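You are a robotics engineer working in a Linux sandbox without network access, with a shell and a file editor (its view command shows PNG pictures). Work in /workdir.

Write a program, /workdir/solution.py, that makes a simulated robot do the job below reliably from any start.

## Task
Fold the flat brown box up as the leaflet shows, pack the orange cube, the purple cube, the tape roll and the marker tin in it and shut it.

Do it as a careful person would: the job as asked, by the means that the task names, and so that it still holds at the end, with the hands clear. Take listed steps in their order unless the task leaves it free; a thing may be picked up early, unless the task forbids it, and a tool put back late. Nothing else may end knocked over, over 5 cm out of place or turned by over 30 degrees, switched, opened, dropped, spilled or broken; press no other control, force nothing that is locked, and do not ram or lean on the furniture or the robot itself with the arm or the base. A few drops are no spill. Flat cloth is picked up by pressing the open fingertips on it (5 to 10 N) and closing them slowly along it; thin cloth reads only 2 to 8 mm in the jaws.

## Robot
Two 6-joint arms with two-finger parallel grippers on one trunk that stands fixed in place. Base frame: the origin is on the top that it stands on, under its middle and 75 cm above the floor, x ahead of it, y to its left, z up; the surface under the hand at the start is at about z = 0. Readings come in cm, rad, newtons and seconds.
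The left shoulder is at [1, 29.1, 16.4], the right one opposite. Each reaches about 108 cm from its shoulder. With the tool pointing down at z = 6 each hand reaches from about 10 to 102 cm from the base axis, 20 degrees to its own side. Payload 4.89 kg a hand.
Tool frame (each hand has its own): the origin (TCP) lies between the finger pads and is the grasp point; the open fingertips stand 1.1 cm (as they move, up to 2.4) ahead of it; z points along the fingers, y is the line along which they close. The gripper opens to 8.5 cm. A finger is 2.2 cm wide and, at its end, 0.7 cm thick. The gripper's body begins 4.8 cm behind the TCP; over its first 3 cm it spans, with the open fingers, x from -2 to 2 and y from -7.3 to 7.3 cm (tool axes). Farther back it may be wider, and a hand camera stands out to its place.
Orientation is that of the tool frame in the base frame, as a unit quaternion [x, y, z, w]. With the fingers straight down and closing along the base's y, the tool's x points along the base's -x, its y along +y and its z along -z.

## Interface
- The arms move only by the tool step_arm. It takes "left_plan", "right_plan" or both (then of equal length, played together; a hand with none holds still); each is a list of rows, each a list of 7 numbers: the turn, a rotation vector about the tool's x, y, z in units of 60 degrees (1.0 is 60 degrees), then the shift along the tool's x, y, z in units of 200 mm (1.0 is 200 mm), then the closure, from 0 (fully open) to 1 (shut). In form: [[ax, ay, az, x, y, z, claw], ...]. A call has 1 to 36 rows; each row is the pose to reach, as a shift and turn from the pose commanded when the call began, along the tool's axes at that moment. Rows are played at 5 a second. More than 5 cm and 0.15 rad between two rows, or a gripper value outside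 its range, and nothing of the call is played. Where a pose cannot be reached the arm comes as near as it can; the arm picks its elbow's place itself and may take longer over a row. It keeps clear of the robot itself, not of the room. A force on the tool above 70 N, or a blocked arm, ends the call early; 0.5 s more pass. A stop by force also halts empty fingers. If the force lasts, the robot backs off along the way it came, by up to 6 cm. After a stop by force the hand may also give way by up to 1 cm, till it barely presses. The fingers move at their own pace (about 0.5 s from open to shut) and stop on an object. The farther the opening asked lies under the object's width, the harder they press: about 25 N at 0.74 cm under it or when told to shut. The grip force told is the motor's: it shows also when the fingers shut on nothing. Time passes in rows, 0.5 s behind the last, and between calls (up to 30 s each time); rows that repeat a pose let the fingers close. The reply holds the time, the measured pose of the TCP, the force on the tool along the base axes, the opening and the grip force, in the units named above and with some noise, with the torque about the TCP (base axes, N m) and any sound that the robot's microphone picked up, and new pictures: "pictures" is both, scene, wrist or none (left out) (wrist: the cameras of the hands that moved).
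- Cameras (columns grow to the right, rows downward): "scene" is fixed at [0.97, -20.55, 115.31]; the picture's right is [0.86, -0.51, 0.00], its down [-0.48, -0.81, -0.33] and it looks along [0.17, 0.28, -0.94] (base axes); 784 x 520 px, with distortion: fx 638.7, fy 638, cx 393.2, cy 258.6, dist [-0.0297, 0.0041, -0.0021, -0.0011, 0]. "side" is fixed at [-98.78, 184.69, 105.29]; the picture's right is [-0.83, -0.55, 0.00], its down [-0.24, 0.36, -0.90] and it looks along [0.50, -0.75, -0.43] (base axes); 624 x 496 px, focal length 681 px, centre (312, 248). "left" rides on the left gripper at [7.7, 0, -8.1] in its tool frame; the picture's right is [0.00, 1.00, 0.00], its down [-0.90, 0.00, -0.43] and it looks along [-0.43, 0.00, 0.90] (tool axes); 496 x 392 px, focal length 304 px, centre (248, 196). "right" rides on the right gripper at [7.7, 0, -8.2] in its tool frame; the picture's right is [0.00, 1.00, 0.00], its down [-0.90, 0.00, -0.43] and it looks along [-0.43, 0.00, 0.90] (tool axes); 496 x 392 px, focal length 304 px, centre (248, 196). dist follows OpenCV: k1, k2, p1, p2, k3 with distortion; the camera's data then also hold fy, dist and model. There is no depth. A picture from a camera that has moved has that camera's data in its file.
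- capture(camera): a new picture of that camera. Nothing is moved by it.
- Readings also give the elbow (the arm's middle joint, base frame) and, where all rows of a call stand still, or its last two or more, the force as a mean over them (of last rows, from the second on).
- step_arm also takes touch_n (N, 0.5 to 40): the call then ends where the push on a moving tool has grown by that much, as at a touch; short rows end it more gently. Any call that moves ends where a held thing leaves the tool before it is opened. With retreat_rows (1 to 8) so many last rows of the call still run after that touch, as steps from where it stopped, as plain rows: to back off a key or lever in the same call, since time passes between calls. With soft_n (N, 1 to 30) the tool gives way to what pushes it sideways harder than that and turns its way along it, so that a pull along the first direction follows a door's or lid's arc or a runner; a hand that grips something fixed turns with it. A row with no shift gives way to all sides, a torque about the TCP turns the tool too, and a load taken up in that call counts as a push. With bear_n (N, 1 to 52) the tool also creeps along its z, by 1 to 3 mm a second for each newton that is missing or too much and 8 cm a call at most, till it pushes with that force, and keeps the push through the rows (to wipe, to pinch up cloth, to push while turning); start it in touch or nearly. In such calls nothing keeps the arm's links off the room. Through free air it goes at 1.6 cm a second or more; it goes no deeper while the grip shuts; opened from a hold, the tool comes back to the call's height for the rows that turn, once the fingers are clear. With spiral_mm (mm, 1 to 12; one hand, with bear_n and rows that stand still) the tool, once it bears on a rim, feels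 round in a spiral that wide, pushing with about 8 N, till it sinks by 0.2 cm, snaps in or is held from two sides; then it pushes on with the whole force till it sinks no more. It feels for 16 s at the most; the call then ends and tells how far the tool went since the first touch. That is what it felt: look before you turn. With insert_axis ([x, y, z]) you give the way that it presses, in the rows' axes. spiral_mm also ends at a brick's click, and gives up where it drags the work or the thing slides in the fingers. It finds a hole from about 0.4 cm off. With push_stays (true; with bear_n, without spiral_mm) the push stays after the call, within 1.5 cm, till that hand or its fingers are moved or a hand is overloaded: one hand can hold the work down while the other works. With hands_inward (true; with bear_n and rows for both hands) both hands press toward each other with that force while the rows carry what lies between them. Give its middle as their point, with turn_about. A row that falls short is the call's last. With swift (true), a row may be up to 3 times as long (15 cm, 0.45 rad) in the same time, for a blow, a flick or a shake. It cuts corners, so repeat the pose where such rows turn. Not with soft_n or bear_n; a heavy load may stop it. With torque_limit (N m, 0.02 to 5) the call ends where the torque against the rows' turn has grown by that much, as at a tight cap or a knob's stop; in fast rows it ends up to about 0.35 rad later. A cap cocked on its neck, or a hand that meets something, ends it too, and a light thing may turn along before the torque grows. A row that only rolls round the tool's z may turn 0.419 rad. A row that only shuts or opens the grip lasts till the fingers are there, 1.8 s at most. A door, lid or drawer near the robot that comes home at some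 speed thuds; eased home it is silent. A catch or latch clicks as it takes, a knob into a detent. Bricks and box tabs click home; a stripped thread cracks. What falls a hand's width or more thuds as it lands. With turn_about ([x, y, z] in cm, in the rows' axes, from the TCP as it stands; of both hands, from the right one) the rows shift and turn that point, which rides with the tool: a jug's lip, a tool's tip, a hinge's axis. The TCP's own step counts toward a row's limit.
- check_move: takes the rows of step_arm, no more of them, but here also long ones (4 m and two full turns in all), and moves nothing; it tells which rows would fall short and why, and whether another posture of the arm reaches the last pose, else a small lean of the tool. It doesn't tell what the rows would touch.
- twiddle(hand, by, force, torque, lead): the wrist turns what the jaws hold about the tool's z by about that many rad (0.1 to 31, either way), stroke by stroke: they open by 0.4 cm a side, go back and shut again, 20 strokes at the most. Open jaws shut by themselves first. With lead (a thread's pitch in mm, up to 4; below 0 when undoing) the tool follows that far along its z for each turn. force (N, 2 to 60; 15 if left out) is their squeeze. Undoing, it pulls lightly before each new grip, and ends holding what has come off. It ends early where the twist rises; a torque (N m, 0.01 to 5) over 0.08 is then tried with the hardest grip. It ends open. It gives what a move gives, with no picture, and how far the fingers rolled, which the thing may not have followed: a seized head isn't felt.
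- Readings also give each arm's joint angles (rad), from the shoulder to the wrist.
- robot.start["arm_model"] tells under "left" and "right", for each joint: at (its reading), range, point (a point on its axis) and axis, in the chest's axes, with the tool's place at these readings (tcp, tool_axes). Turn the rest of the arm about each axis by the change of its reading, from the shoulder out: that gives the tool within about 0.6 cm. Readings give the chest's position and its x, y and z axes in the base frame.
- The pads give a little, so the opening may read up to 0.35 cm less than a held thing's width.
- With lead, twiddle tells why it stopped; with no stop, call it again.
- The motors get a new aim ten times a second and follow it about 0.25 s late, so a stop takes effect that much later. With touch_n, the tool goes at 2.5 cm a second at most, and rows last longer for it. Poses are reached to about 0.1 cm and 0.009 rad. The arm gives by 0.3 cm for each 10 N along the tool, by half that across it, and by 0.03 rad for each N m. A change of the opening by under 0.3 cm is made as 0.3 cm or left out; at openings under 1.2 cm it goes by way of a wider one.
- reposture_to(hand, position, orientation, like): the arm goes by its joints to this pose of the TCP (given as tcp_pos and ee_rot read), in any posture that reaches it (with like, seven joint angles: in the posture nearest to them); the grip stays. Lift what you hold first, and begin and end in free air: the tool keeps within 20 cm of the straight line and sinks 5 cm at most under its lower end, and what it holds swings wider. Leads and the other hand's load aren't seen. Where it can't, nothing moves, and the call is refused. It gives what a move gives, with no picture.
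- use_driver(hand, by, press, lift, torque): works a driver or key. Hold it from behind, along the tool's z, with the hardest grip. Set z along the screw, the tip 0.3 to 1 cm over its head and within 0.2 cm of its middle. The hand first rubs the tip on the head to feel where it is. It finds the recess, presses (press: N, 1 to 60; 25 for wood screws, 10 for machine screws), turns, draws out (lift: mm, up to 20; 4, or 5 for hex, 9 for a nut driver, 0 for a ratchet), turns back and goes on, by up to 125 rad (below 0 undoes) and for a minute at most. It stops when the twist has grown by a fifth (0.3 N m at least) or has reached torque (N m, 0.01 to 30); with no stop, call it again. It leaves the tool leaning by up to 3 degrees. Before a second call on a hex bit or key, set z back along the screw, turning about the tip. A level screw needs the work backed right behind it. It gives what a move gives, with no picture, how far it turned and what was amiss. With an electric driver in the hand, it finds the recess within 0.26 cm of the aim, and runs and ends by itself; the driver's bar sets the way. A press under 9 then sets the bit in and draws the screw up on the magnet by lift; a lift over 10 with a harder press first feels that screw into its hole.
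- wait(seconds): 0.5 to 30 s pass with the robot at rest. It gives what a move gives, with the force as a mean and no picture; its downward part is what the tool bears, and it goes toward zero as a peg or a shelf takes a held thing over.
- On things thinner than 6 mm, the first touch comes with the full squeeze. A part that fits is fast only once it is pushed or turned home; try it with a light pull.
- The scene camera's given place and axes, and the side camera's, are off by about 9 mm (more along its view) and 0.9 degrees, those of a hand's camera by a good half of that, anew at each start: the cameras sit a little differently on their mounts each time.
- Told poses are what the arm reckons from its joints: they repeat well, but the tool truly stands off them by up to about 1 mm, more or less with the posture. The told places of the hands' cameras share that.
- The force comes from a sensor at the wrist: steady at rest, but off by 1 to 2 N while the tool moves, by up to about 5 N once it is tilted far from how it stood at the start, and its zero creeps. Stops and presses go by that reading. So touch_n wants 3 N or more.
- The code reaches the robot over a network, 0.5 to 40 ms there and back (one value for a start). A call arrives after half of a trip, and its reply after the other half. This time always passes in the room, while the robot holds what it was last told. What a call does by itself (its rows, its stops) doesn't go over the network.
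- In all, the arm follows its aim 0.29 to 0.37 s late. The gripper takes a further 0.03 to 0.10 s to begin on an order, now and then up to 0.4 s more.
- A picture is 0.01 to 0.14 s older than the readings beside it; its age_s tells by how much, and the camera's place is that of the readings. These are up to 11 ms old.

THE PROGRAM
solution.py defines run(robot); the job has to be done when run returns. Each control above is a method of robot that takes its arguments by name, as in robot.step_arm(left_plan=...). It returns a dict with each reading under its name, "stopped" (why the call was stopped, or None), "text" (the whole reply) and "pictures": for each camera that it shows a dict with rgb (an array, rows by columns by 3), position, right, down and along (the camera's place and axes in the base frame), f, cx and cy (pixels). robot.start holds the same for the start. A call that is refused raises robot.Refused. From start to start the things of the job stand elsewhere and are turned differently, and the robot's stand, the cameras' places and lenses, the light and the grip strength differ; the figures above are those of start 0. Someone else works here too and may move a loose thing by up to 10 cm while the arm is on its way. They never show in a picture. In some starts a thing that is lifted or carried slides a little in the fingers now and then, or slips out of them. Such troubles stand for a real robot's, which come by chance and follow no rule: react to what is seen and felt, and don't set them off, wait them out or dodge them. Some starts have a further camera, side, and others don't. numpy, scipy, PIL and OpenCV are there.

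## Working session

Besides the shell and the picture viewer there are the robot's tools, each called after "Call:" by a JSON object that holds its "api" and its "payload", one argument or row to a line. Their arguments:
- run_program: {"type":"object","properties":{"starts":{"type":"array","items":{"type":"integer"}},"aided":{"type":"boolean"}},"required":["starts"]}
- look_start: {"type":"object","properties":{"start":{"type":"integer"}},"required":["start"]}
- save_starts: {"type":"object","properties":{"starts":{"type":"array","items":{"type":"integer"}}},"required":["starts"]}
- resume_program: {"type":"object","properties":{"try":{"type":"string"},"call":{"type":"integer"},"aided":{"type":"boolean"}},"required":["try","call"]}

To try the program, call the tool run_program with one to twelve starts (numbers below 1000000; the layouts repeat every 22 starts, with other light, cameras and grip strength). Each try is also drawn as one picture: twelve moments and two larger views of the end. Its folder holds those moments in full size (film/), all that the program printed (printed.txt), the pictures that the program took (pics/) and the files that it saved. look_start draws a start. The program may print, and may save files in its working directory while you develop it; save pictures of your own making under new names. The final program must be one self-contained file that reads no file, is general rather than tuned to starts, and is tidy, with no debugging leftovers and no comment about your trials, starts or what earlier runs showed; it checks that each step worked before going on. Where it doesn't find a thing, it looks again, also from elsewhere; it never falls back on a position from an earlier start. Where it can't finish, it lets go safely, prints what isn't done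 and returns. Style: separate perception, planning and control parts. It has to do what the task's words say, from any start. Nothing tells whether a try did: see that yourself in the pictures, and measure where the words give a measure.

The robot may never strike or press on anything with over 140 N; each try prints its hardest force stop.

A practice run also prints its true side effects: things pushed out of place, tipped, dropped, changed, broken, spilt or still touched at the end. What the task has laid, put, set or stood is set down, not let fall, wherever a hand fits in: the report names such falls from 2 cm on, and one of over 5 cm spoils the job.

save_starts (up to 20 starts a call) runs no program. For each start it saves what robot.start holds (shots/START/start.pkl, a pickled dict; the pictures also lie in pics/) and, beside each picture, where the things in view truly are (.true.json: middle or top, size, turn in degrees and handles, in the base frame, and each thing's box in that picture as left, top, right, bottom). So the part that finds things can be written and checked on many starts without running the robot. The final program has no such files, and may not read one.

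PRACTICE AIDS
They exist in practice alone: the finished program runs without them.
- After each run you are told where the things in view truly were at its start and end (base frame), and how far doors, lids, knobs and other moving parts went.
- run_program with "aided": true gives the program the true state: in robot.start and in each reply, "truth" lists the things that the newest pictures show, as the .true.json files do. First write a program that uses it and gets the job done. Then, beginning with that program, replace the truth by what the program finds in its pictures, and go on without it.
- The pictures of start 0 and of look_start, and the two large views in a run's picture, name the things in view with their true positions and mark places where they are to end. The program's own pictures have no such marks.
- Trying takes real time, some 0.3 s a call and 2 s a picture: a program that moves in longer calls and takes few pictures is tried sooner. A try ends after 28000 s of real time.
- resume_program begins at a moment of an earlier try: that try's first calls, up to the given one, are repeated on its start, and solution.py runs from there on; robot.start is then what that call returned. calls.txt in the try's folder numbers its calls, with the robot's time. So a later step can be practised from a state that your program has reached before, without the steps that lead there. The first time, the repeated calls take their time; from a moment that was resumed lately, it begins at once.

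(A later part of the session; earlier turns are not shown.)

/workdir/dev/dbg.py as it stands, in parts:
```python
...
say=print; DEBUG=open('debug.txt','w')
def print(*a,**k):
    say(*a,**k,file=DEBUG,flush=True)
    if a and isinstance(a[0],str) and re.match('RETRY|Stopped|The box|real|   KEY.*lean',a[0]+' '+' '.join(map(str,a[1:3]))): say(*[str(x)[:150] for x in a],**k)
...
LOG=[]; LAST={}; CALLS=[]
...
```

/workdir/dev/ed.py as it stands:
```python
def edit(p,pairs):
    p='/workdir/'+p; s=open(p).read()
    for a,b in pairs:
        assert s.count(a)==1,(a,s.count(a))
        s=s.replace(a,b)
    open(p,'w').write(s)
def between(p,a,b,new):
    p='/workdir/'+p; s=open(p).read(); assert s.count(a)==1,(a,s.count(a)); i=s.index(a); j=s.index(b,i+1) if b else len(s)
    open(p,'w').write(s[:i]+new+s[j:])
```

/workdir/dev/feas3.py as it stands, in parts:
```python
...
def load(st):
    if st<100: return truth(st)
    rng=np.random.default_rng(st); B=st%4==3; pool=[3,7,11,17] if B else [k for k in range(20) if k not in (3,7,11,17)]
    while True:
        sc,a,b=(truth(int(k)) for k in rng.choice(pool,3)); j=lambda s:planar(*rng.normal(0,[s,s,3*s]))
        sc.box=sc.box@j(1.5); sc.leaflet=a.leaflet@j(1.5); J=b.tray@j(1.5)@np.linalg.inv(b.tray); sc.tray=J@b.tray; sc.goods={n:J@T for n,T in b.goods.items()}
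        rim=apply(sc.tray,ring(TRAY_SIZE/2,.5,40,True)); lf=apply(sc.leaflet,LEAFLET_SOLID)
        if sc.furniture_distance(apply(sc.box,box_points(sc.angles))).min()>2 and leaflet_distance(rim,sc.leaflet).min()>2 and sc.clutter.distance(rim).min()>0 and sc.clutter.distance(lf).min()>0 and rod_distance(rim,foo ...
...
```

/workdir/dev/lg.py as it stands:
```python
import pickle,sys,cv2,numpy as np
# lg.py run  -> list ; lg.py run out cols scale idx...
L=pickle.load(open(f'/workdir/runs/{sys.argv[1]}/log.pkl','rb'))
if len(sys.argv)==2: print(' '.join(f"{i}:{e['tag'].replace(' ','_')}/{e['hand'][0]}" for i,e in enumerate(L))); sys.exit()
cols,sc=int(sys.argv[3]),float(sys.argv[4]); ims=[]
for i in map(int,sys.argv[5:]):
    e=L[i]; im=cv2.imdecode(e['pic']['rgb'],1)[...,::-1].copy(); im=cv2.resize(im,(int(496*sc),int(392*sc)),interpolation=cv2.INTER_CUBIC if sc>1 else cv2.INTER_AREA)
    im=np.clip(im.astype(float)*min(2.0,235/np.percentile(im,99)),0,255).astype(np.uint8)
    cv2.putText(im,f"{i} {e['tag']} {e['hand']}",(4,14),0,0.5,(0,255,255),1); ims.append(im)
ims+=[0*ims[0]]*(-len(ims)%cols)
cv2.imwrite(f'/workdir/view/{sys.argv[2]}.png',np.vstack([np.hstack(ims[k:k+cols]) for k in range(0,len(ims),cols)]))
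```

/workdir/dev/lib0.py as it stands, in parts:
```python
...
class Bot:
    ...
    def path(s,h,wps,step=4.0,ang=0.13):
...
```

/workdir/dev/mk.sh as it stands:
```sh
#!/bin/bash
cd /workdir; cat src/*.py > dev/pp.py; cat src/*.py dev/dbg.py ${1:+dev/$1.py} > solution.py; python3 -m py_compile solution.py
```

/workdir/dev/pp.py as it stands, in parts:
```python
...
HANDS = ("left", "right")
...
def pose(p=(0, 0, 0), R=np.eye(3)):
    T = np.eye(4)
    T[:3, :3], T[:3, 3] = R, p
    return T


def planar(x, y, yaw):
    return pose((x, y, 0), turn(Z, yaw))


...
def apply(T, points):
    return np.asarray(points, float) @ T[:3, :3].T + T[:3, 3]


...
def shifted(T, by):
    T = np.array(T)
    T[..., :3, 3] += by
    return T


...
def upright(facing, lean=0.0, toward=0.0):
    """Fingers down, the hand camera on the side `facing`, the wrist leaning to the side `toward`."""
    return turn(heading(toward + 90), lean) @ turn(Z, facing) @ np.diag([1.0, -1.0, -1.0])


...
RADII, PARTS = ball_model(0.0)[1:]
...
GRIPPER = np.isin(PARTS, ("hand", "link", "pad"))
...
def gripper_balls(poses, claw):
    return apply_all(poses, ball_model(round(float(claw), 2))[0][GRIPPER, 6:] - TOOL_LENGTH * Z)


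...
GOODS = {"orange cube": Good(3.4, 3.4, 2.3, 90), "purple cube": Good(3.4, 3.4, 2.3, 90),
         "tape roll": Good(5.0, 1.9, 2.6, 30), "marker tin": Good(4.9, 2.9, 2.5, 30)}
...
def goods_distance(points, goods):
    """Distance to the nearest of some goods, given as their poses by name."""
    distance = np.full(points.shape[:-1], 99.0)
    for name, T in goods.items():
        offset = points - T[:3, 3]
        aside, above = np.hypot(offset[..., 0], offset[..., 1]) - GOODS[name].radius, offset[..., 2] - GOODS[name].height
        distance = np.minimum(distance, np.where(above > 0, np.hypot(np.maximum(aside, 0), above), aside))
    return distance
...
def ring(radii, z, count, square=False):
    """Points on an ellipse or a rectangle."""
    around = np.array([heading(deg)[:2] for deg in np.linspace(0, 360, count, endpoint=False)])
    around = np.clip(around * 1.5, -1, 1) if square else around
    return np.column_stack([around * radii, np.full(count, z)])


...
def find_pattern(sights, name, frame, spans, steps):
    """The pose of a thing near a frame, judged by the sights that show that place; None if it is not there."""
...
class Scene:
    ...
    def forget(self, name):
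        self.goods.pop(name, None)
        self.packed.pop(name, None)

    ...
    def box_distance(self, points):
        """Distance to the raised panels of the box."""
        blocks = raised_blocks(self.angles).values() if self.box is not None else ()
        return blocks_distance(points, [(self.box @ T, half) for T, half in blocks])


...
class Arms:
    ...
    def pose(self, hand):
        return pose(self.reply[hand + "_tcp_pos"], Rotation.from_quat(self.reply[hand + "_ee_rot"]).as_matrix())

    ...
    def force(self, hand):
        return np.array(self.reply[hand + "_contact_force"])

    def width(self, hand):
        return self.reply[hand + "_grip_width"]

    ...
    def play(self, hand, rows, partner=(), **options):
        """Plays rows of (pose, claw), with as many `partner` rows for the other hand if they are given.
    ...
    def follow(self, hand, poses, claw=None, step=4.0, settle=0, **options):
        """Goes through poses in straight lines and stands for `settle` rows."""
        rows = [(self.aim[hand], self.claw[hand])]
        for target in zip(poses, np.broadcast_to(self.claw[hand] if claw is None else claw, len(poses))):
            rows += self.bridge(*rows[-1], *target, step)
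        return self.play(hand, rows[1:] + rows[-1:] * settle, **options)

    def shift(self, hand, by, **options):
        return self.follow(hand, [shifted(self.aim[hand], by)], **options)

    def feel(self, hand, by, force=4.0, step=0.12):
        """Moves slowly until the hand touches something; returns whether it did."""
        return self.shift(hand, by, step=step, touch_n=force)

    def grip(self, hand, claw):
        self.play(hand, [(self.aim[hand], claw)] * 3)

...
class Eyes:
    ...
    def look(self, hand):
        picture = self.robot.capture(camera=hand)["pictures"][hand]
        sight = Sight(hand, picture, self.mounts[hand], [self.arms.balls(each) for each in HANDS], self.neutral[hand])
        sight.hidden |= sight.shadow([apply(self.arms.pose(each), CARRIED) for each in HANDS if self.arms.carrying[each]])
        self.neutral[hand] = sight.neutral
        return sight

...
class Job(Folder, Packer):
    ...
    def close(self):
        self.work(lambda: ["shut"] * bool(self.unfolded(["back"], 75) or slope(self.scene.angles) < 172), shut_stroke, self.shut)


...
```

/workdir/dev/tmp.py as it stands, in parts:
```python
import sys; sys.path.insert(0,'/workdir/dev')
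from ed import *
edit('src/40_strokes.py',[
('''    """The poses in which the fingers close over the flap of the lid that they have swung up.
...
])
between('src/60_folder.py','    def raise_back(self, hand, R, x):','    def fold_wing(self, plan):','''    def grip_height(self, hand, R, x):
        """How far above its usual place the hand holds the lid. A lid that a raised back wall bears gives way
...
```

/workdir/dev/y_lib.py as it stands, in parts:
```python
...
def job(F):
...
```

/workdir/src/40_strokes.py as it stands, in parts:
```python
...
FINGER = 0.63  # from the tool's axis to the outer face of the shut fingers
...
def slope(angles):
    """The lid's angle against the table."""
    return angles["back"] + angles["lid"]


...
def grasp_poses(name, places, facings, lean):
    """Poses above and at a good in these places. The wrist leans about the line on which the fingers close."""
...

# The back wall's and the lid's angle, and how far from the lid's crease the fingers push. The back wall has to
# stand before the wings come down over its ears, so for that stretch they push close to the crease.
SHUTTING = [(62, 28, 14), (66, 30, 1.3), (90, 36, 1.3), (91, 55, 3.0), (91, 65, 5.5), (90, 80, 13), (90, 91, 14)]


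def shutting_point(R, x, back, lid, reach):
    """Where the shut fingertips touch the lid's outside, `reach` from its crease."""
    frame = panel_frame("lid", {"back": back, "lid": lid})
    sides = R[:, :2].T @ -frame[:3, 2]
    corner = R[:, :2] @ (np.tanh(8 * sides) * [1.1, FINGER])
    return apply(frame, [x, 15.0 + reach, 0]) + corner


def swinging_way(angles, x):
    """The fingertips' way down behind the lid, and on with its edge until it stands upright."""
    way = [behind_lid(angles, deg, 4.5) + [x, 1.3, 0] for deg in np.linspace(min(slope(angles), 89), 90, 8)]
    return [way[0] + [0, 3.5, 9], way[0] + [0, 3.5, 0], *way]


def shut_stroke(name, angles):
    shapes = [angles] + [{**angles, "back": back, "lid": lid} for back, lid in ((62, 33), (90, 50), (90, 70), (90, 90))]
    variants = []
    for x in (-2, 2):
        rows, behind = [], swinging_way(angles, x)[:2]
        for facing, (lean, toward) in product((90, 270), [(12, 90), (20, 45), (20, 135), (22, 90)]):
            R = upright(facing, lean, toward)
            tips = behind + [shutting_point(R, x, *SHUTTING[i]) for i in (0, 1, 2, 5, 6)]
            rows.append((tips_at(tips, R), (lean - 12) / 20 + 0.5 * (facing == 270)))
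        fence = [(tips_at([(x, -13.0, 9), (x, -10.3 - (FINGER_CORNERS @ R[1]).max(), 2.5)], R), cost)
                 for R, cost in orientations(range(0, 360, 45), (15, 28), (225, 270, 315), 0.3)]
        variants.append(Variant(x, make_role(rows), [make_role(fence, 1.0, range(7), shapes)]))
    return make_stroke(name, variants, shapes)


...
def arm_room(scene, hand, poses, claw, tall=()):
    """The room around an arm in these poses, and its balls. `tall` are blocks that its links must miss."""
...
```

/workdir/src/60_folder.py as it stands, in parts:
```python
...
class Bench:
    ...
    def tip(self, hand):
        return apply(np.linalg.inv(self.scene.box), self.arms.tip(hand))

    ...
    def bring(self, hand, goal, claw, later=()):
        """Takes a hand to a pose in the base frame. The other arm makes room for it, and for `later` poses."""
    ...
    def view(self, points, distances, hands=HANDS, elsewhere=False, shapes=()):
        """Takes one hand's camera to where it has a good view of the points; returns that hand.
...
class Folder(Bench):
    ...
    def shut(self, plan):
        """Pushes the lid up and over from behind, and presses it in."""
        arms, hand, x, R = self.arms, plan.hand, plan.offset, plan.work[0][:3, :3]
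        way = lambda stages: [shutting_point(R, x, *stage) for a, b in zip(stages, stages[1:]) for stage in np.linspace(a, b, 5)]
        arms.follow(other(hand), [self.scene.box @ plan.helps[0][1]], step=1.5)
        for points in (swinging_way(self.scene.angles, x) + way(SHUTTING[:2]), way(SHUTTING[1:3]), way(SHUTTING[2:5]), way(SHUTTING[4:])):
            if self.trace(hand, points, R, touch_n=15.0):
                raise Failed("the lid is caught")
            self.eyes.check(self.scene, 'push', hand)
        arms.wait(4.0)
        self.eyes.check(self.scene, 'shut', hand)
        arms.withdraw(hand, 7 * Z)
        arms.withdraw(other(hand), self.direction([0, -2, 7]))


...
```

```bash
cd /workdir; cat runs/087*/debug.txt | cut -c1-200
```

```text
plan shut left 1.7 1.5 off 2 z [-0.  -0.2 -1. ] t 1094
   confirm 1.0 0.87 113.0 0.21 0.3
      T confirm_box LFE=89.6 RFE=89.6 Rside=89.3 Rwing=87.3 err=(-0.0, -0.0, 0, 0) flap=104.2 front=89.4 inner=89.1 lid=29.8 rim=90.1
   push [ 2.2 13.   6.1] F [-0.9  0.1  1.9] w 0.0 call 470
      T push LBE=85.9 RBE=86.0 back=45.4 err=(-0.0, 0.5, 1, 0) lid=69.5
RETRY the lid is caught
   view left 0.77 0
   fit 1.0 0.92 131.0 {'back': 25, 'lid': 28}
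     = find_box True call 476 log 3 ([29.0, -12.4], 15)
      T find_box Lside=89.2 RBE=84.2 err=(0.0, -0.1, 0, 0)
plan shut left 1.7 1.5 off 2 z [-0.  -0.2 -1. ] t 1126
   confirm 1.0 0.87 115.0 0.12 0.3
      T confirm_box Rwing=85.5 err=(0.0, 0.0, 0, 0) lid=29.1
   push [ 2.1 13.1  5.9] F [-0.4 -0.1  1.6] w 0.0 call 483
      T push RBE=86.0 err=(-0.0, 0.3, 1, 0) lid=70.2
RETRY the lid is caught
   view left 0.77 0
   fit 1.0 0.92 125.0 {'back': 25, 'lid': 28}
     = find_box True call 489 log 7 ([29.2, -13.1], 14)
      T find_box RBE=84.2 err=(0.0, -0.1, 0, 0)
plan shut left 1.7 1.5 off 2 z [-0.  -0.2 -1. ] t 1160
   confirm 1.0 0.87 113.5 0.12 0.2
      T confirm_box Rwing=82.8 err=(-0.0, 0.0, 1, 0) lid=29.1
   push [ 1.9 13.1  5.9] F [-0.9 -0.7  2.1] w 0.0 call 496
      T push RBE=86.0 err=(-0.0, 0.4, 1, 0) lid=69.5
RETRY the lid is caught
   view left 0.77 0
   fit 1.0 0.92 124.0 {'back': 25, 'lid': 28}
     = find_box True call 502 log 11 ([29.3, -13.7], 14)
      T find_box RBE=84.2 err=(-0.0, -0.0, 0, 0)
plan shut left 1.7 1.5 off 2 z [-0.  -0.2 -1. ] t 1195
   confirm 1.0 0.87 114.5 0.14 0.2
      T confirm_box err=(-0.0, 0.1, 1, 0) lid=29.1
   push [ 2.1 13.   5.8] F [-0.4  0.2  2.4] w 0.0 call 509
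      T push RBE=85.9 err=(-0.0, 0.5, 1, 0) lid=69.8
RETRY the lid is caught
   view left 0.77 0
   fit 1.0 0.92 123.5 {'back': 26, 'lid': 27}
     = find_box True call 515 log 15 ([29.4, -14.4], 14)
      T find_box RBE=84.2 err=(0.0, -0.1, 0, 0)
real 211.33469009399414
```

```bash
cd /workdir && cat > /tmp/e1.py <<'EOF'
import sys; sys.path.insert(0,'/workdir/dev')
from ed import *
between('src/40_strokes.py',"# The back wall's and the lid's angle, and how far",'def shutting_point','''# The back wall's and the lid's angle, and how far from the lid's crease the fingers push. The back wall has to
# stand before the wings come down over its ears, so the fingers go down to the crease and then rub upward.
SHUTTING = [(55, 35, 14), (55, 35, 1.3), (73, 36, 3.2), (91, 43, 4.5), (91, 65, 6.5), (90, 80, 13), (90, 91, 14)]


''')
edit('src/40_strokes.py',[("for i in (0, 1, 2, 5, 6)]","for i in (0, 1, 3, 5, 6)]")])
edit('src/60_folder.py',[("way(SHUTTING[1:3]), way(SHUTTING[2:5]), way","way(SHUTTING[1:3]), way(SHUTTING[2:4]), way(SHUTTING[3:5]), way")])
EOF
python3 /tmp/e1.py && bash dev/mk.sh state
```

```text
(no output)
```

Call:
{"api": "resume_program", "payload": {
  "try": "086_start8",
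  "call": 462,
  "aided": true
}}

```text
start 8: the program ran to its end; ended at 1187 s after 45 calls; force stops 0; side effects: none; picture: runs/088_start8/film.png
truly, at the start (base frame, cm): flat brown box middle [10.9, 21.5, 0.2], turned -23.0 degrees; orange cube middle [1.5, -16.3, 2.1], turned 23.0 degrees; flat brown box inside top [11.0, 21.6, 0.3], turned -23.0 degrees; purple cube middle [10.6, -13.7, 2.1], turned 11.0 degrees; marker tin middle [13.5, -23.8, 1.9], turned 16.0 degrees; test lamp switch middle [41.7, -41.1, 3.0], turned to 7.0 degrees (shut -7.0, open 7.0); violet test lamp middle [43.6, -38.6, 4.2], turned 142.0 degrees; tracker power switch middle [44.5, -55.0, 5.1], turned to -7.0 degrees (shut -7.0, open 7.0); flat box leaflet middle [47.3, 18.7, 13.3], turned -84.0 degrees; log key middle [44.5, -60.0, 4.8], slid to -0.0 (shut 0.0, open 0.5); blue marker box middle [66.5, -47.0, 3.4], turned -102.0 degrees; mailer box lid middle [74.0, 5.3, 7.5], turned to -0.0 degrees (shut 0.0, open 125.0); large mailer box middle [77.2, 5.2, 4.1], turned -91.0 degrees
truly, at the end (base frame, cm): flat brown box middle [29.0, -12.6, 0.2], turned 14.0 degrees; flat brown box inside top [29.0, -12.4, 0.3], turned 14.0 degrees; flat brown box wall top middle [31.3, -21.9, 5.2], turned to 89.9 degrees (shut 90.0, open 0.0); flat brown box front wall middle [31.4, -22.2, 2.7], turned to 89.4 degrees (shut 90.0, open 0.0); flat brown box inner wall middle [31.2, -21.5, 2.7], turned to 89.3 degrees (shut 90.0, open 0.0); flat brown box lid flap middle [31.0, -20.7, 2.9], turned to 103.2 degrees (shut 90.0, open 0.0); flat brown box lid middle [28.9, -12.1, 5.0], turned to 90.5 degrees (shut 90.0, open 0.0); flat brown box right lid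 wing middle [37.7, -10.2, 3.1], turned to 87.8 degrees (shut 90.0, open 0.0); flat brown box right side middle [38.1, -10.3, 2.7], turned to 89.3 degrees (shut 90.0, open 0.0); violet test lamp middle [43.6, -38.6, 4.2], turned 142.0 degrees; flat brown box left lid wing middle [20.2, -14.6, 3.1], turned to 87.8 degrees (shut 90.0, open 0.0); flat brown box left side middle [19.8, -14.8, 2.7], turned to 89.3 degrees (shut 90.0, open 0.0); flat brown box back wall middle [26.6, -3.0, 2.7], turned to 90.2 degrees (shut 90.0, open 0.0); goods tray middle [7.6, -20.3, 0.7], turned 16.0 degrees; tracker power switch middle [44.5, -55.0, 5.1], turned to -7.0 degrees (shut -7.0, open 7.0); blue marker box middle [66.5, -47.0, 3.4], turned -102.0 degrees
truly, parts that move: test lamp switch turns from -7 (shut) to 7 (open) degrees: 7 at the start, 7 to 7 on the way, 7 at the end; tracker power switch turns from -7 (shut) to 7 (open) degrees: -7 at the start, -7 to -7 on the way, -7 at the end; log key slides from 0 (shut) to 5 (open) mm: -0 at the start, -0 to -0 on the way, -0 at the end; mailer box lid turns from 0 (shut) to 125 (open) degrees: -0 at the start, -0 to -0 on the way, -0 at the end; flat brown box wall top turns from 90 (shut) to 0 (open) degrees: 90.1 at the start, 89.9 to 90.1 on the way, 89.9 at the end; flat brown box front wall turns from 90 (shut) to 0 (open) degrees: 89.4 at the start, 89.4 to 89.4 on the way, 89.4 at the end; flat brown box inner wall turns from 90 (shut) to 0 (open) degrees: 89.1 at the start, 89.1 to 89.3 on the way, 89.3 at the end; flat brown box lid flap turns from 90 (shut) to 0 (open) degrees: 104.2 at the start, 103.2 to 104.2 on the way, 103.2 at the end
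done
real 95.09207606315613
```

```bash
cd /workdir; cat runs/088*/debug.txt | cut -c1-200 | head -40
```

```text
plan shut left 1.7 1.5 off 2 z [-0.  -0.2 -1. ] t 1094
   confirm 1.0 0.88 114.5 0.21 0.3
      T confirm_box LFE=89.6 Lside=89.2 Rside=89.3 Rwing=87.3 err=(-0.0, -0.0, 0, 0) flap=104.2 front=89.4 inner=89.1 lid=29.8 rim=90.1
   push [ 2.1 14.   5.5] F [-1.  -0.5  1. ] w 0.0 call 470
      T push LBE=85.5 Lwing=87.1 RBE=85.6 back=42.1 err=(-0.0, 0.5, 1, 0) lid=57.7
   push [ 2.1 11.5  7.9] F [-0.4 -0.1 -0.3] w 0.0 call 472
      T push LBE=87.4 RBE=87.4 back=60.6 err=(-0.0, 0.5, 1, 0) lid=53.6
   push [2.1 7.8 8.5] F [-0.8  0.6  0.3] w 0.0 call 474
      T push LBE=91.9 back=78.3 err=(0.0, 0.6, 1, 0) lid=58.0
   push [2.2 4.8 8. ] F [-0.4 -0.1  0.7] w 0.0 call 476
      T push LBE=89.2 RBE=89.2 back=84.6 err=(-0.0, 0.5, 1, 0) lid=70.1
   push [ 2.2 -5.3  5.6] F [-0.7 -0.5  0.9] w 0.0 call 478
      T push back=89.4 err=(-0.0, 0.5, 1, 0) lid=90.4
   shut [ 2.2 -5.3  5.6] F [-0.8 -1.   0.9] w 0.0 call 480
      T shut err=(-0.0, 0.5, 1, 0)
   view left 0.77 0
   fit 1.0 0.87 96.5 {'back': 47, 'lid': 41}
     = find_box True call 485 log 8 ([28.9, -12.4], 15)
      T find_box err=(-0.0, -0.2, 1, 0) lid=42.5
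plan shut left 1.7 1.5 off 2 z [-0.  -0.2 -1. ] t 1141
   confirm 1.0 0.9 116.0 0.21 0.1
      T confirm_box err=(-0.0, 0.0, 0, 0)
   push [ 2.  14.1  5.5] F [-0.7 -0.8  0.6] w 0.0 call 492
      T push LBE=86.2 RBE=86.2 back=47.7 err=(-0.0, 0.0, 0, 0) lid=52.8
   push [ 2.  11.6  7.9] F [-0.4 -0.8 -0.2] w 0.0 call 494
      T push back=64.1 err=(-0.0, 0.1, 0, 0) lid=50.9
   push [2.  7.9 8.4] F [-0.3 -0.   0.4] w 0.0 call 496
      T push LBE=88.8 RBE=88.8 back=78.9 err=(-0.0, 0.5, 0, 0) lid=58.4
   push [2.  5.  7.9] F [-1.4 -0.6  0.9] w 0.0 call 498
      T push back=84.7 err=(-0.0, 0.5, 0, 0) lid=70.6
   push [ 2.  -5.2  5.4] F [-0.5 -0.5  1.1] w 0.0 call 500
      T push back=90.2 err=(-0.0, 0.5, 0, 0) lid=90.4
   shut [ 2.  -5.2  5.4] F [-0.4 -0.9  1.1] w 0.0 call 502
      T shut err=(-0.0, 0.5, 0, 0)
   view left 0.78 0
   fit 1.0 0.95 90.0 {'back': 89, 'lid': 90}
     = find_box True call 507 log 17 ([29.0, -12.7], 14)
      T find_box err=(0.0, -0.1, 0, 0)
real 95.09207606315613
```

```bash
cd /workdir && cat > dev/t_shut2.py <<'EOF'
def go(job):
    w=job.arms.wait
    def wait(s):
        arms=job.arms; h=max(HANDS,key=lambda h: job.tip(h)[1])
        for k in range(9):
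            arms.shift(h,-0.12*Z,settle=3); job.eyes.look(h)
            print('deep',job.tip(h).round(2),arms.force(h),arms.reply.get('heard'),{t['name'][15:]:t.get('now') for t in arms.robot.last['truth'] if t['name'][15:] in('lid','back wall','lid flap')})
            if arms.force(h)[2]>12: break
    job.arms.wait=wait
    job.close(); say('done')
EOF
python3 dev/res.py 086_start8 84 t_shut2 && bash dev/mk.sh state
```

```text
resume at call 462 confirm_box
```

Call:
{"api": "resume_program", "payload": {
  "try": "086_start8",
  "call": 462,
  "aided": true
}}

```text
start 8: the program ran to its end; ended at 1151 s after 40 calls; force stops 0; side effects: none; picture: runs/089_start8/film.png
truly, at the start (base frame, cm): flat brown box middle [10.9, 21.5, 0.2], turned -23.0 degrees; orange cube middle [1.5, -16.3, 2.1], turned 23.0 degrees; flat brown box inside top [11.0, 21.6, 0.3], turned -23.0 degrees; purple cube middle [10.6, -13.7, 2.1], turned 11.0 degrees; marker tin middle [13.5, -23.8, 1.9], turned 16.0 degrees; test lamp switch middle [41.7, -41.1, 3.0], turned to 7.0 degrees (shut -7.0, open 7.0); violet test lamp middle [43.6, -38.6, 4.2], turned 142.0 degrees; tracker power switch middle [44.5, -55.0, 5.1], turned to -7.0 degrees (shut -7.0, open 7.0); flat box leaflet middle [47.3, 18.7, 13.3], turned -84.0 degrees; log key middle [44.5, -60.0, 4.8], slid to -0.0 (shut 0.0, open 0.5); blue marker box middle [66.5, -47.0, 3.4], turned -102.0 degrees; mailer box lid middle [74.0, 5.3, 7.5], turned to -0.0 degrees (shut 0.0, open 125.0); large mailer box middle [77.2, 5.2, 4.1], turned -91.0 degrees
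truly, at the end (base frame, cm): flat brown box middle [28.9, -12.2, 0.2], turned 14.0 degrees; flat brown box inside top [28.9, -12.0, 0.3], turned 14.0 degrees; flat brown box wall top middle [31.3, -21.5, 5.2], turned to 90.0 degrees (shut 90.0, open 0.0); flat brown box front wall middle [31.4, -21.8, 2.7], turned to 89.4 degrees (shut 90.0, open 0.0); flat brown box inner wall middle [31.2, -21.1, 2.7], turned to 89.2 degrees (shut 90.0, open 0.0); flat brown box lid flap middle [31.0, -20.2, 2.6], turned to 103.3 degrees (shut 90.0, open 0.0); flat brown box lid middle [28.8, -11.6, 4.9], turned to 92.5 degrees (shut 90.0, open 0.0); flat brown box right lid wing middle [37.6, -9.6, 2.9], turned to 87.9 degrees (shut 90.0, open 0.0); flat brown box right side middle [38.0, -9.8, 2.7], turned to 89.5 degrees (shut 90.0, open 0.0); violet test lamp middle [43.6, -38.6, 4.2], turned 142.0 degrees; flat brown box left lid wing middle [20.1, -14.1, 2.9], turned to 87.9 degrees (shut 90.0, open 0.0); flat brown box left side middle [19.8, -14.5, 2.7], turned to 89.5 degrees (shut 90.0, open 0.0); flat brown box back wall middle [26.4, -2.5, 2.7], turned to 89.3 degrees (shut 90.0, open 0.0); goods tray middle [7.6, -20.3, 0.7], turned 16.0 degrees; blue marker box middle [66.5, -47.0, 3.4], turned -102.0 degrees; flat box leaflet middle [47.3, 18.7, 13.3], turned -84.0 degrees
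truly, parts that move: test lamp switch turns from -7 (shut) to 7 (open) degrees: 7 at the start, 7 to 7 on the way, 7 at the end; tracker power switch turns from -7 (shut) to 7 (open) degrees: -7 at the start, -7 to -7 on the way, -7 at the end; log key slides from 0 (shut) to 5 (open) mm: -0 at the start, -0 to -0 on the way, -0 at the end; mailer box lid turns from 0 (shut) to 125 (open) degrees: -0 at the start, -0 to -0 on the way, -0 at the end; flat brown box wall top turns from 90 (shut) to 0 (open) degrees: 90.1 at the start, 90 to 90.1 on the way, 90 at the end; flat brown box front wall turns from 90 (shut) to 0 (open) degrees: 89.4 at the start, 89.4 to 89.4 on the way, 89.4 at the end; flat brown box inner wall turns from 90 (shut) to 0 (open) degrees: 89.1 at the start, 89.1 to 89.2 on the way, 89.2 at the end; flat brown box lid flap turns from 90 (shut) to 0 (open) degrees: 104.2 at the start, 103.3 to 104.2 on the way, 103.3 at the end
done
real 59.958061933517456
```

```bash
cd /workdir; cat runs/089*/debug.txt | cut -c1-200 | tail -22
```

```text
   push [2.1 7.7 8.6] F [-0.9  0.9  0.5] w 0.0 call 474
      T push LBE=92.0 back=78.5 err=(-0.0, 0.5, 1, 0) lid=58.0
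   push [2.1 4.9 8. ] F [-0.7 -0.3  0.7] w 0.0 call 476
      T push LBE=89.2 RBE=89.2 back=84.5 err=(-0.0, 0.5, 1, 0) lid=69.7
   push [ 2.2 -5.2  5.6] F [-0.4 -1.   1.4] w 0.0 call 478
      T push back=89.4 err=(-0.0, 0.5, 1, 0) lid=90.3
deep [ 2.22 -5.21  5.51] [-0.2 -1.4  1.5] None {'lid flap': 103.3, 'lid': 90.7, 'back wall': 89.4}
deep [ 2.19 -5.21  5.4 ] [-0.3 -1.3  1.8] None {'lid flap': 103.3, 'lid': 91.2, 'back wall': 89.4}
deep [ 2.2  -5.23  5.25] [-0.2 -1.7  1.6] None {'lid flap': 103.3, 'lid': 91.8, 'back wall': 89.5}
deep [ 2.2  -5.22  5.17] [-0.6 -1.6  1.2] None {'lid flap': 103.3, 'lid': 92.1, 'back wall': 89.5}
deep [ 2.2  -5.23  5.03] [-0.8 -1.3  1.5] None {'lid flap': 103.3, 'lid': 92.8, 'back wall': 89.5}
deep [ 2.22 -5.27  4.98] [-1.3 -0.5  2.9] None {'lid flap': 103.3, 'lid': 92.8, 'back wall': 89.5}
deep [ 2.23 -5.27  4.97] [-1.2 -0.5  4.8] None {'lid flap': 103.3, 'lid': 92.8, 'back wall': 89.5}
deep [ 2.22 -5.28  4.96] [0.  1.2 7. ] None {'lid flap': 103.3, 'lid': 92.7, 'back wall': 89.7}
deep [ 2.22 -5.29  4.94] [-2.4  0.7 11.5] None {'lid flap': 103.3, 'lid': 92.5, 'back wall': 89.8}
   shut [ 2.2 -5.3  4.9] F [-2.1  1.3 11.5] w 0.0 call 497
      T shut err=(-0.0, 0.5, 1, 0) lid=92.5
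   view left 0.77 0
   fit 1.0 0.96 88.0 {'back': 87, 'lid': 90}
     = find_box True call 502 log 17 ([28.9, -12.4], 14)
      T find_box err=(0.0, -0.2, 0, 0)
real 59.958061933517456
```

```bash
cd /workdir && cat > /tmp/e1.py <<'EOF'
import sys; sys.path.insert(0,'/workdir/dev')
from ed import *
edit('src/40_strokes.py',[("(55, 35, 1.3), (73, 36, 3.2), (91, 43, 4.5), (91, 65, 6.5)","(55, 35, 0.4), (73, 36, 2.0), (91, 43, 3.3), (91, 65, 6.0)"),("(x, -10.3 - (FINGER","(x, -9.95 - (FINGER")])
edit('src/60_folder.py',[("        arms.wait(4.0)\n","        arms.feel(hand, -0.9 * Z, 5.0)\n        arms.wait(6.0)\n")])
EOF
python3 /tmp/e1.py
cat > dev/t_tin.py <<'EOF'
def go(job):
    arms,scene,eyes=job.arms,job.scene,job.eyes
    def truth(name):
        return next((t for t in arms.robot.last['truth'] if t['name']==name),None)
    def grab(name,p,yaw):
        best=None
        for hand in HANDS:
            picks=grasp_poses(name,[np.array(p)],yaw+np.arange(0,360,GOODS[name].period),0)
            rooms=np.minimum(arm_room(scene,hand,picks,0.2)[0].min(1),3)+np.minimum((scene.box_distance(gripper_balls(picks,0.25))-RADII[GRIPPER]).min((1,2)),1)+np.minimum((goods_distance(gripper_balls(picks,0.25),{k:scene.box@T for k,T in scene.packed.items() if k!=name})-RADII[GRIPPER]).min((1,2)),1)
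            i=rooms.argmax()
            if best is None or rooms[i]>best[0]: best=(rooms[i],hand,picks[i])
        _,hand,pk=best
        job.bring(hand,pk[0],0.25); arms.follow(hand,[pk[1]],step=1.0,settle=1); arms.grip(hand,1.0); print('grab',name,arms.width(hand)); arms.shift(hand,9*Z,step=1.5)
        scene.forget(name); return hand
    def looks(name,p,n):
        for k in range(n):
            hand=job.view(apply(planar(p[0]+(-6,7,0)[k],p[1]+(5,6,-8)[k],0),ring(11.0,2.0,12)),(28,36),elsewhere=k>0); s=eyes.look(hand)
            print('look',len(LOG)-1,truth(name),find_pattern([s],name,pose((p[0],p[1],0.0)),(20,20,0),(0.6,0.6,10)))
    for h in HANDS: arms.shift(h,6*Z)
    for name,spot,z in (('marker tin',(24,22),13),('tape roll',(14,14),13)):
        hand=grab(name,(scene.box@scene.packed[name])[:3,3],0)
        R=arms.pose(hand)[:3,:3]
        job.bring(hand,pose((*spot,z+2),upright(0 if hand=='left' else 90,14,30)),1.0); eyes.look(hand)
        arms.play(hand,[(shifted(arms.aim[hand],[0,2.5*k,0]),1.0 if k<2 else 0.3) for k in range(1,7)]); arms.wait(3); print(arms.reply.get('heard'))
        looks(name,(spot[0],spot[1]+8),3)
    job.close(); say('done')
EOF
python3 dev/res.py 086_start8 84 t_tin && bash dev/mk.sh state
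```

```text
resume at call 462 confirm_box
```

Call:
{"api": "resume_program", "payload": {
  "try": "086_start8",
  "call": 462,
  "aided": true
}}

```text
start 8: the program ran to its end; ended at 1116 s after 13 calls; force stops 0; side effects: kit tin was dropped, not set down; marker tin was let fall 11 cm into its place; picture: runs/090_start8/film.png
truly, at the start (base frame, cm): flat brown box middle [10.9, 21.5, 0.2], turned -23.0 degrees; orange cube middle [1.5, -16.3, 2.1], turned 23.0 degrees; flat brown box inside top [11.0, 21.6, 0.3], turned -23.0 degrees; purple cube middle [10.6, -13.7, 2.1], turned 11.0 degrees; marker tin middle [13.5, -23.8, 1.9], turned 16.0 degrees; test lamp switch middle [41.7, -41.1, 3.0], turned to 7.0 degrees (shut -7.0, open 7.0); violet test lamp middle [43.6, -38.6, 4.2], turned 142.0 degrees; tracker power switch middle [44.5, -55.0, 5.1], turned to -7.0 degrees (shut -7.0, open 7.0); flat box leaflet middle [47.3, 18.7, 13.3], turned -84.0 degrees; log key middle [44.5, -60.0, 4.8], slid to -0.0 (shut 0.0, open 0.5); blue marker box middle [66.5, -47.0, 3.4], turned -102.0 degrees; mailer box lid middle [74.0, 5.3, 7.5], turned to -0.0 degrees (shut 0.0, open 125.0); large mailer box middle [77.2, 5.2, 4.1], turned -91.0 degrees
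truly, at the end (base frame, cm): flat brown box middle [28.8, -11.7, 0.2], turned 15.0 degrees; orange cube middle [26.2, -16.3, 2.0], turned 44.0 degrees; flat brown box inside top [28.8, -11.6, 0.3], turned 15.0 degrees; purple cube middle [33.5, -14.5, 2.0], turned 59.0 degrees; tape roll middle [24.4, -9.0, 1.3], turned 13.0 degrees; marker tin middle [23.3, 23.0, 1.5], turned 14.0 degrees; flat brown box lid flap middle [22.9, 11.1, 18.2], turned to 104.2 degrees (shut 90.0, open 0.0); flat brown box wall top middle [31.2, -21.0, 5.2], turned to 90.0 degrees (shut 90.0, open 0.0); flat brown box lid middle [23.8, 7.6, 9.9], turned to 29.7 degrees (shut 90.0, open 0.0); flat brown box right lid wing middle [32.9, 8.5, 11.3], turned to 87.3 degrees (shut 90.0, open 0.0); flat brown box front wall middle [31.3, -21.3, 2.7], turned to 89.4 degrees (shut 90.0, open 0.0); flat brown box inner wall middle [31.1, -20.7, 2.7], turned to 89.1 degrees (shut 90.0, open 0.0); flat brown box left lid wing middle [15.4, 4.0, 11.3], turned to 87.1 degrees (shut 90.0, open 0.0); flat brown box right side middle [37.9, -9.4, 2.7], turned to 89.3 degrees (shut 90.0, open 0.0); flat box leaflet middle [47.3, 18.7, 13.3], turned -84.0 degrees; violet test lamp middle [43.6, -38.6, 4.2], turned 142.0 degrees
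truly, parts that move: test lamp switch turns from -7 (shut) to 7 (open) degrees: 7 at the start, 7 to 7 on the way, 7 at the end; tracker power switch turns from -7 (shut) to 7 (open) degrees: -7 at the start, -7 to -7 on the way, -7 at the end; log key slides from 0 (shut) to 5 (open) mm: -0 at the start, -0 to -0 on the way, -0 at the end; mailer box lid turns from 0 (shut) to 125 (open) degrees: -0 at the start, -0 to -0 on the way, -0 at the end; flat brown box wall top turns from 90 (shut) to 0 (open) degrees: 90.1 at the start, 90 to 90.1 on the way, 90 at the end; flat brown box front wall turns from 90 (shut) to 0 (open) degrees: 89.4 at the start, 89.4 to 89.4 on the way, 89.4 at the end; flat brown box inner wall turns from 90 (shut) to 0 (open) degrees: 89.1 at the start, 89.1 to 89.1 on the way, 89.1 at the end; flat brown box lid flap turns from 90 (shut) to 0 (open) degrees: 104.2 at the start, 104.2 to 104.2 on the way, 104.2 at the end
FAILED the left hand did not reach its pose
real 14.841677188873291
```

```bash
cd /workdir; cat runs/090*/debug.txt | cut -c1-260 | tail -52; python3 dev/lg.py 090_start8 tin 3 1 0 1 2 3 5 6
```

```text
grab marker tin 4.83
   KEY 472 left hand out of reach, approached as far as the arm can row 1 (row 1: joint 6 at its end (1 is at the shoulder); short by 0.7 cm and 0.0 rad)
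STOP out of reach [ 0.09 -0.57  2.44  1.67  1.44 -3.06] [-0.07 -0.44  2.36  1.84  1.32 -1.12]
   KEY 473 heard thud
   SOUND 473 heard: thud
real 14.841677188873291Traceback (most recent call last):
  File "/workdir/dev/lg.py", line 7, in <module>
    e=L[i]; im=cv2.imdecode(e['pic']['rgb'],1)[...,::-1].copy(); im=cv2.resize(im,(int(496*sc),int(392*sc)),interpolation=cv2.INTER_CUBIC if sc>1 else cv2.INTER_AREA)
      ~^^^
IndexError: list index out of range
```

View /workdir/view/tin.png

```text
The path /workdir/view/tin.png does not exist. Please provide a valid path.
```

```bash
cd /workdir && sed -i 's/^        arms.play(hand,\[(shifted.*/        arms.grip(hand,0.3); arms.wait(3)/; s/spot\[1\]+8/spot[1]/' dev/t_tin.py && python3 dev/res.py 086_start8 84 t_tin && bash dev/mk.sh state
```

```text
resume at call 462 confirm_box
```

Call:
{"api": "resume_program", "payload": {
  "try": "086_start8",
  "call": 462,
  "aided": true
}}

```text
start 8: the program ran to its end; ended at 1217 s after 60 calls; force stops 0; side effects: kit tin was dropped, not set down; kit tape was dropped, not set down; tape roll was let fall 12 cm into its place; marker tin was let fall 11 cm into its place; picture: runs/091_start8/film.png
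truly, at the start (base frame, cm): flat brown box middle [10.9, 21.5, 0.2], turned -23.0 degrees; orange cube middle [1.5, -16.3, 2.1], turned 23.0 degrees; flat brown box inside top [11.0, 21.6, 0.3], turned -23.0 degrees; purple cube middle [10.6, -13.7, 2.1], turned 11.0 degrees; marker tin middle [13.5, -23.8, 1.9], turned 16.0 degrees; test lamp switch middle [41.7, -41.1, 3.0], turned to 7.0 degrees (shut -7.0, open 7.0); violet test lamp middle [43.6, -38.6, 4.2], turned 142.0 degrees; tracker power switch middle [44.5, -55.0, 5.1], turned to -7.0 degrees (shut -7.0, open 7.0); flat box leaflet middle [47.3, 18.7, 13.3], turned -84.0 degrees; log key middle [44.5, -60.0, 4.8], slid to -0.0 (shut 0.0, open 0.5); blue marker box middle [66.5, -47.0, 3.4], turned -102.0 degrees; mailer box lid middle [74.0, 5.3, 7.5], turned to -0.0 degrees (shut 0.0, open 125.0); large mailer box middle [77.2, 5.2, 4.1], turned -91.0 degrees
truly, at the end (base frame, cm): flat brown box middle [28.4, -12.7, 0.2], turned 22.0 degrees; flat brown box inside top [28.3, -12.6, 0.3], turned 22.0 degrees; tape roll middle [13.4, 13.8, 1.0], turned -52.0 degrees; marker tin middle [21.7, 20.4, 1.5], turned 15.0 degrees; flat brown box wall top middle [32.0, -21.6, 5.2], turned to 90.0 degrees (shut 90.0, open 0.0); flat brown box front wall middle [32.1, -21.9, 2.7], turned to 89.4 degrees (shut 90.0, open 0.0); flat brown box inner wall middle [31.8, -21.3, 2.7], turned to 89.2 degrees (shut 90.0, open 0.0); flat brown box lid flap middle [31.5, -20.4, 2.5], turned to 103.3 degrees (shut 90.0, open 0.0); flat brown box lid middle [28.2, -12.2, 4.8], turned to 92.4 degrees (shut 90.0, open 0.0); flat brown box left lid wing middle [19.9, -15.8, 2.8], turned to 87.9 degrees (shut 90.0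, open 0.0); flat brown box left side middle [19.6, -16.2, 2.7], turned to 89.5 degrees (shut 90.0, open 0.0); violet test lamp middle [43.6, -38.6, 4.2], turned 142.0 degrees; flat brown box right lid wing middle [36.7, -9.1, 2.8], turned to 87.9 degrees (shut 90.0, open 0.0); flat brown box right side middle [37.1, -9.2, 2.7], turned to 89.5 degrees (shut 90.0, open 0.0); flat brown box left back ear middle [18.7, -6.3, 2.7], turned to 89.6 degrees (shut 90.0, open 0.0); flat brown box back wall middle [24.7, -3.5, 2.7], turned to 89.7 degrees (shut 90.0, open 0.0)
truly, parts that move: test lamp switch turns from -7 (shut) to 7 (open) degrees: 7 at the start, 7 to 7 on the way, 7 at the end; tracker power switch turns from -7 (shut) to 7 (open) degrees: -7 at the start, -7 to -7 on the way, -7 at the end; log key slides from 0 (shut) to 5 (open) mm: -0 at the start, -0 to -0 on the way, -0 at the end; mailer box lid turns from 0 (shut) to 125 (open) degrees: -0 at the start, -0 to -0 on the way, -0 at the end; flat brown box wall top turns from 90 (shut) to 0 (open) degrees: 90.1 at the start, 90 to 90.1 on the way, 90 at the end; flat brown box front wall turns from 90 (shut) to 0 (open) degrees: 89.4 at the start, 89.4 to 89.4 on the way, 89.4 at the end; flat brown box inner wall turns from 90 (shut) to 0 (open) degrees: 89.1 at the start, 89.1 to 89.2 on the way, 89.2 at the end; flat brown box lid flap turns from 90 (shut) to 0 (open) degrees: 104.2 at the start, 103.3 to 104.2 on the way, 103.3 at the end
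done
real 100.26862096786499
```

```bash
cd /workdir; cat runs/091*/debug.txt | cut -c1-260 | tail -52; python3 dev/lg.py 091_start8 tin 3 1 1 2 3 5 6 7
```

```text
   view left 0.8 0
   pattern marker tin 0.62
look 3 {'name': 'marker tin', 'centre': [21.7, 20.4, 1.5], 'size': [4.9, 4.9, 2.9], 'yaw': 15.0, 'tilt': 180, 'foot_top_z': [0.0, 2.9]} None
grab tape roll 5.17
   KEY 486 heard thud
   SOUND 486 heard: thud
   view left 0.82 0
   pattern tape roll 0.91
look 5 {'name': 'tape roll', 'centre': [13.4, 13.8, 1.0], 'size': [5.2, 4.9, 1.9], 'yaw': -52.0, 'tilt': 0, 'foot_top_z': [0.0, 1.9]} [[ 1.    0.    0.   13.4 ]
 [ 0.    1.    0.   13.88]
 [ 0.    0.    1.    0.  ]
 [ 0.    0.    0.    1.  ]]
   view left 0.79 0
   pattern tape roll 0.78
look 6 {'name': 'tape roll', 'centre': [13.4, 13.8, 1.0], 'size': [5.2, 4.9, 1.9], 'yaw': -52.0, 'tilt': 0, 'foot_top_z': [0.0, 1.9]} [[ 1.    0.    0.   13.52]
 [ 0.    1.    0.   13.88]
 [ 0.    0.    1.    0.  ]
 [ 0.    0.    0.    1.  ]]
   view left 0.79 0
   pattern tape roll 0.47
look 7 {'name': 'tape roll', 'centre': [13.4, 13.8, 1.0], 'size': [5.2, 4.9, 1.9], 'yaw': -52.0, 'tilt': 0, 'foot_top_z': [0.0, 1.9]} [[ 1.    0.    0.   18.68]
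 [ 0.    1.    0.   26.84]
 [ 0.    0.    1.    0.  ]
 [ 0.    0.    0.    1.  ]]
plan shut left 1.5 1.3 off -2 z [-0.  -0.2 -1. ] t 1154
   confirm 0.43 0.78 123.0 0.08 0.8
     = confirm_box False call 497 log 9 ([28.8, -11.9], 14)
      T confirm_box Lside=89.2 RFE=89.6 Rside=89.3 Rwing=87.2 err=(0.6, 0.5, -8, 0) flap=104.1 front=89.4 inner=89.2 lid=29.4 rim=90.0
   view left 0.78 0
   fit 1.0 0.96 131.5 {}
     = find_box True call 499 log 10 ([28.4, -12.7], 22)
      T find_box LBE=83.8 err=(-0.1, -0.1, 0, 0)
plan shut left 1.5 1.3 off -2 z [-0.  -0.2 -1. ] t 1163
   confirm 1.0 0.95 127.5 0.17 0.1
      T confirm_box Lwing=87.0 err=(-0.2, 0.0, 0, 0)
   push [-2.  14.1  4.6] F [-0.4  1.   3.1] w 0.0 call 506
      T push LBE=85.6 RBE=85.7 back=43.1 err=(-0.1, 0.2, 0, 0) lid=71.0
   push [-2.  12.   6.7] F [-0.5 -0.1 -1. ] w 0.0 call 508
      T push LBE=87.6 RBE=87.6 back=63.2 err=(-0.1, 0.2, 0, 0) lid=55.4
   push [-2.   8.7  7.5] F [-0.4  0.5  0.3] w 0.0 call 510
      T push back=80.5 err=(-0.1, 0.2, 0, 0) lid=59.3
   push [-2.1  5.4  7.7] F [-1.1 -0.2  0.3] w 0.0 call 512
      T push LBE=89.2 RBE=89.2 back=84.9 err=(-0.1, 0.2, 0, 0) lid=71.6
   push [-2.  -5.1  5.5] F [-0.9 -1.   1.3] w 0.0 call 514
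      T push back=89.8 err=(-0.1, 0.1, 0, 0) lid=90.4
   shut [-2.  -5.1  5. ] F [-0.8 -1.4  0.9] w 0.0 call 517
      T shut err=(-0.1, 0.1, 0, 0) lid=92.4
   view left 0.78 0
   fit 1.0 0.95 90.5 {'back': 89, 'lid': 90}
     = find_box True call 522 log 19 ([28.5, -12.9], 22)
      T find_box err=(0.0, -0.2, 0, 0)
real 100.26862096786499
```

View /workdir/view/tin.png

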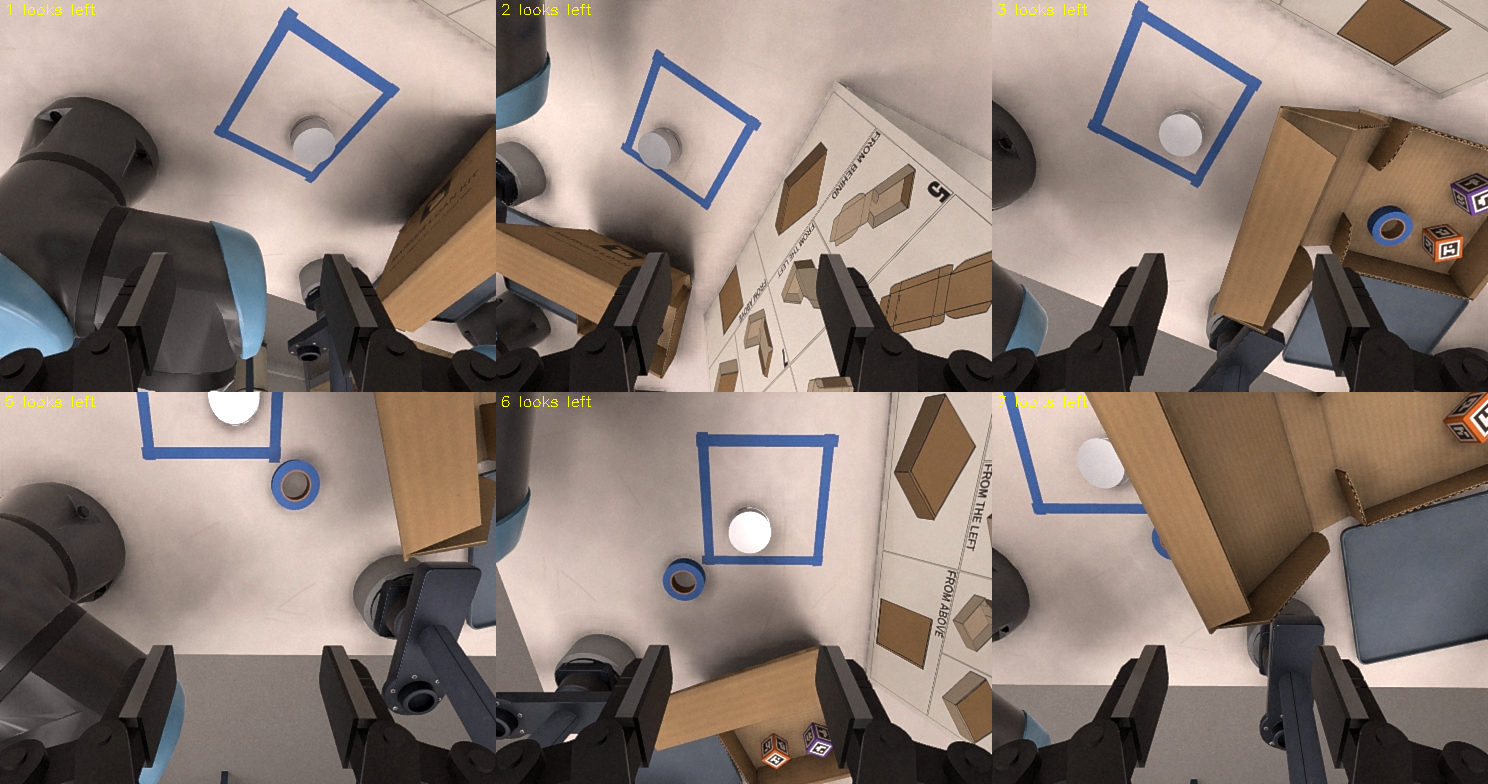

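```bash
cd /workdir && cat > /tmp/e1.py <<'EOF'
import sys; sys.path.insert(0,'/workdir/dev')
from ed import *
edit('src/40_strokes.py',[("(55, 35, 14), (55, 35, 0.4),","(35, 50, 12), (35, 50, 0.9),"),("min(slope(angles), 89), 90, 8)","min(slope(angles), 80), 84, 8)"),("until it stands upright","until it is nearly upright")])
EOF
python3 /tmp/e1.py; python3 - <<'EOF'
import pickle
L=pickle.load(open('/workdir/runs/091_start8/log.pkl','rb'))
for i,e in enumerate(L[:10]): print(i,e['call'],[(t['centre'],t['yaw']) for t in e['truth'] if t['name']=='flat brown box'])
EOF
python3 dev/res.py 086_start8 84 t_shut && bash dev/mk.sh state
```

```text
0 471 [([28.8, -11.7, 0.2], 15.0)]
1 475 [([28.8, -11.7, 0.2], 15.0)]
2 477 [([28.8, -11.7, 0.2], 15.0)]
3 479 [([28.8, -11.7, 0.2], 15.0)]
4 485 [([28.3, -12.6, 0.2], 21.0)]
5 489 [([28.4, -12.6, 0.2], 22.0)]
6 491 [([28.4, -12.6, 0.2], 22.0)]
7 493 [([28.4, -12.6, 0.2], 22.0)]
8 496 [([28.4, -12.6, 0.2], 22.0)]
9 497 [([28.4, -12.6, 0.2], 22.0)]
resume at call 462 confirm_box
```

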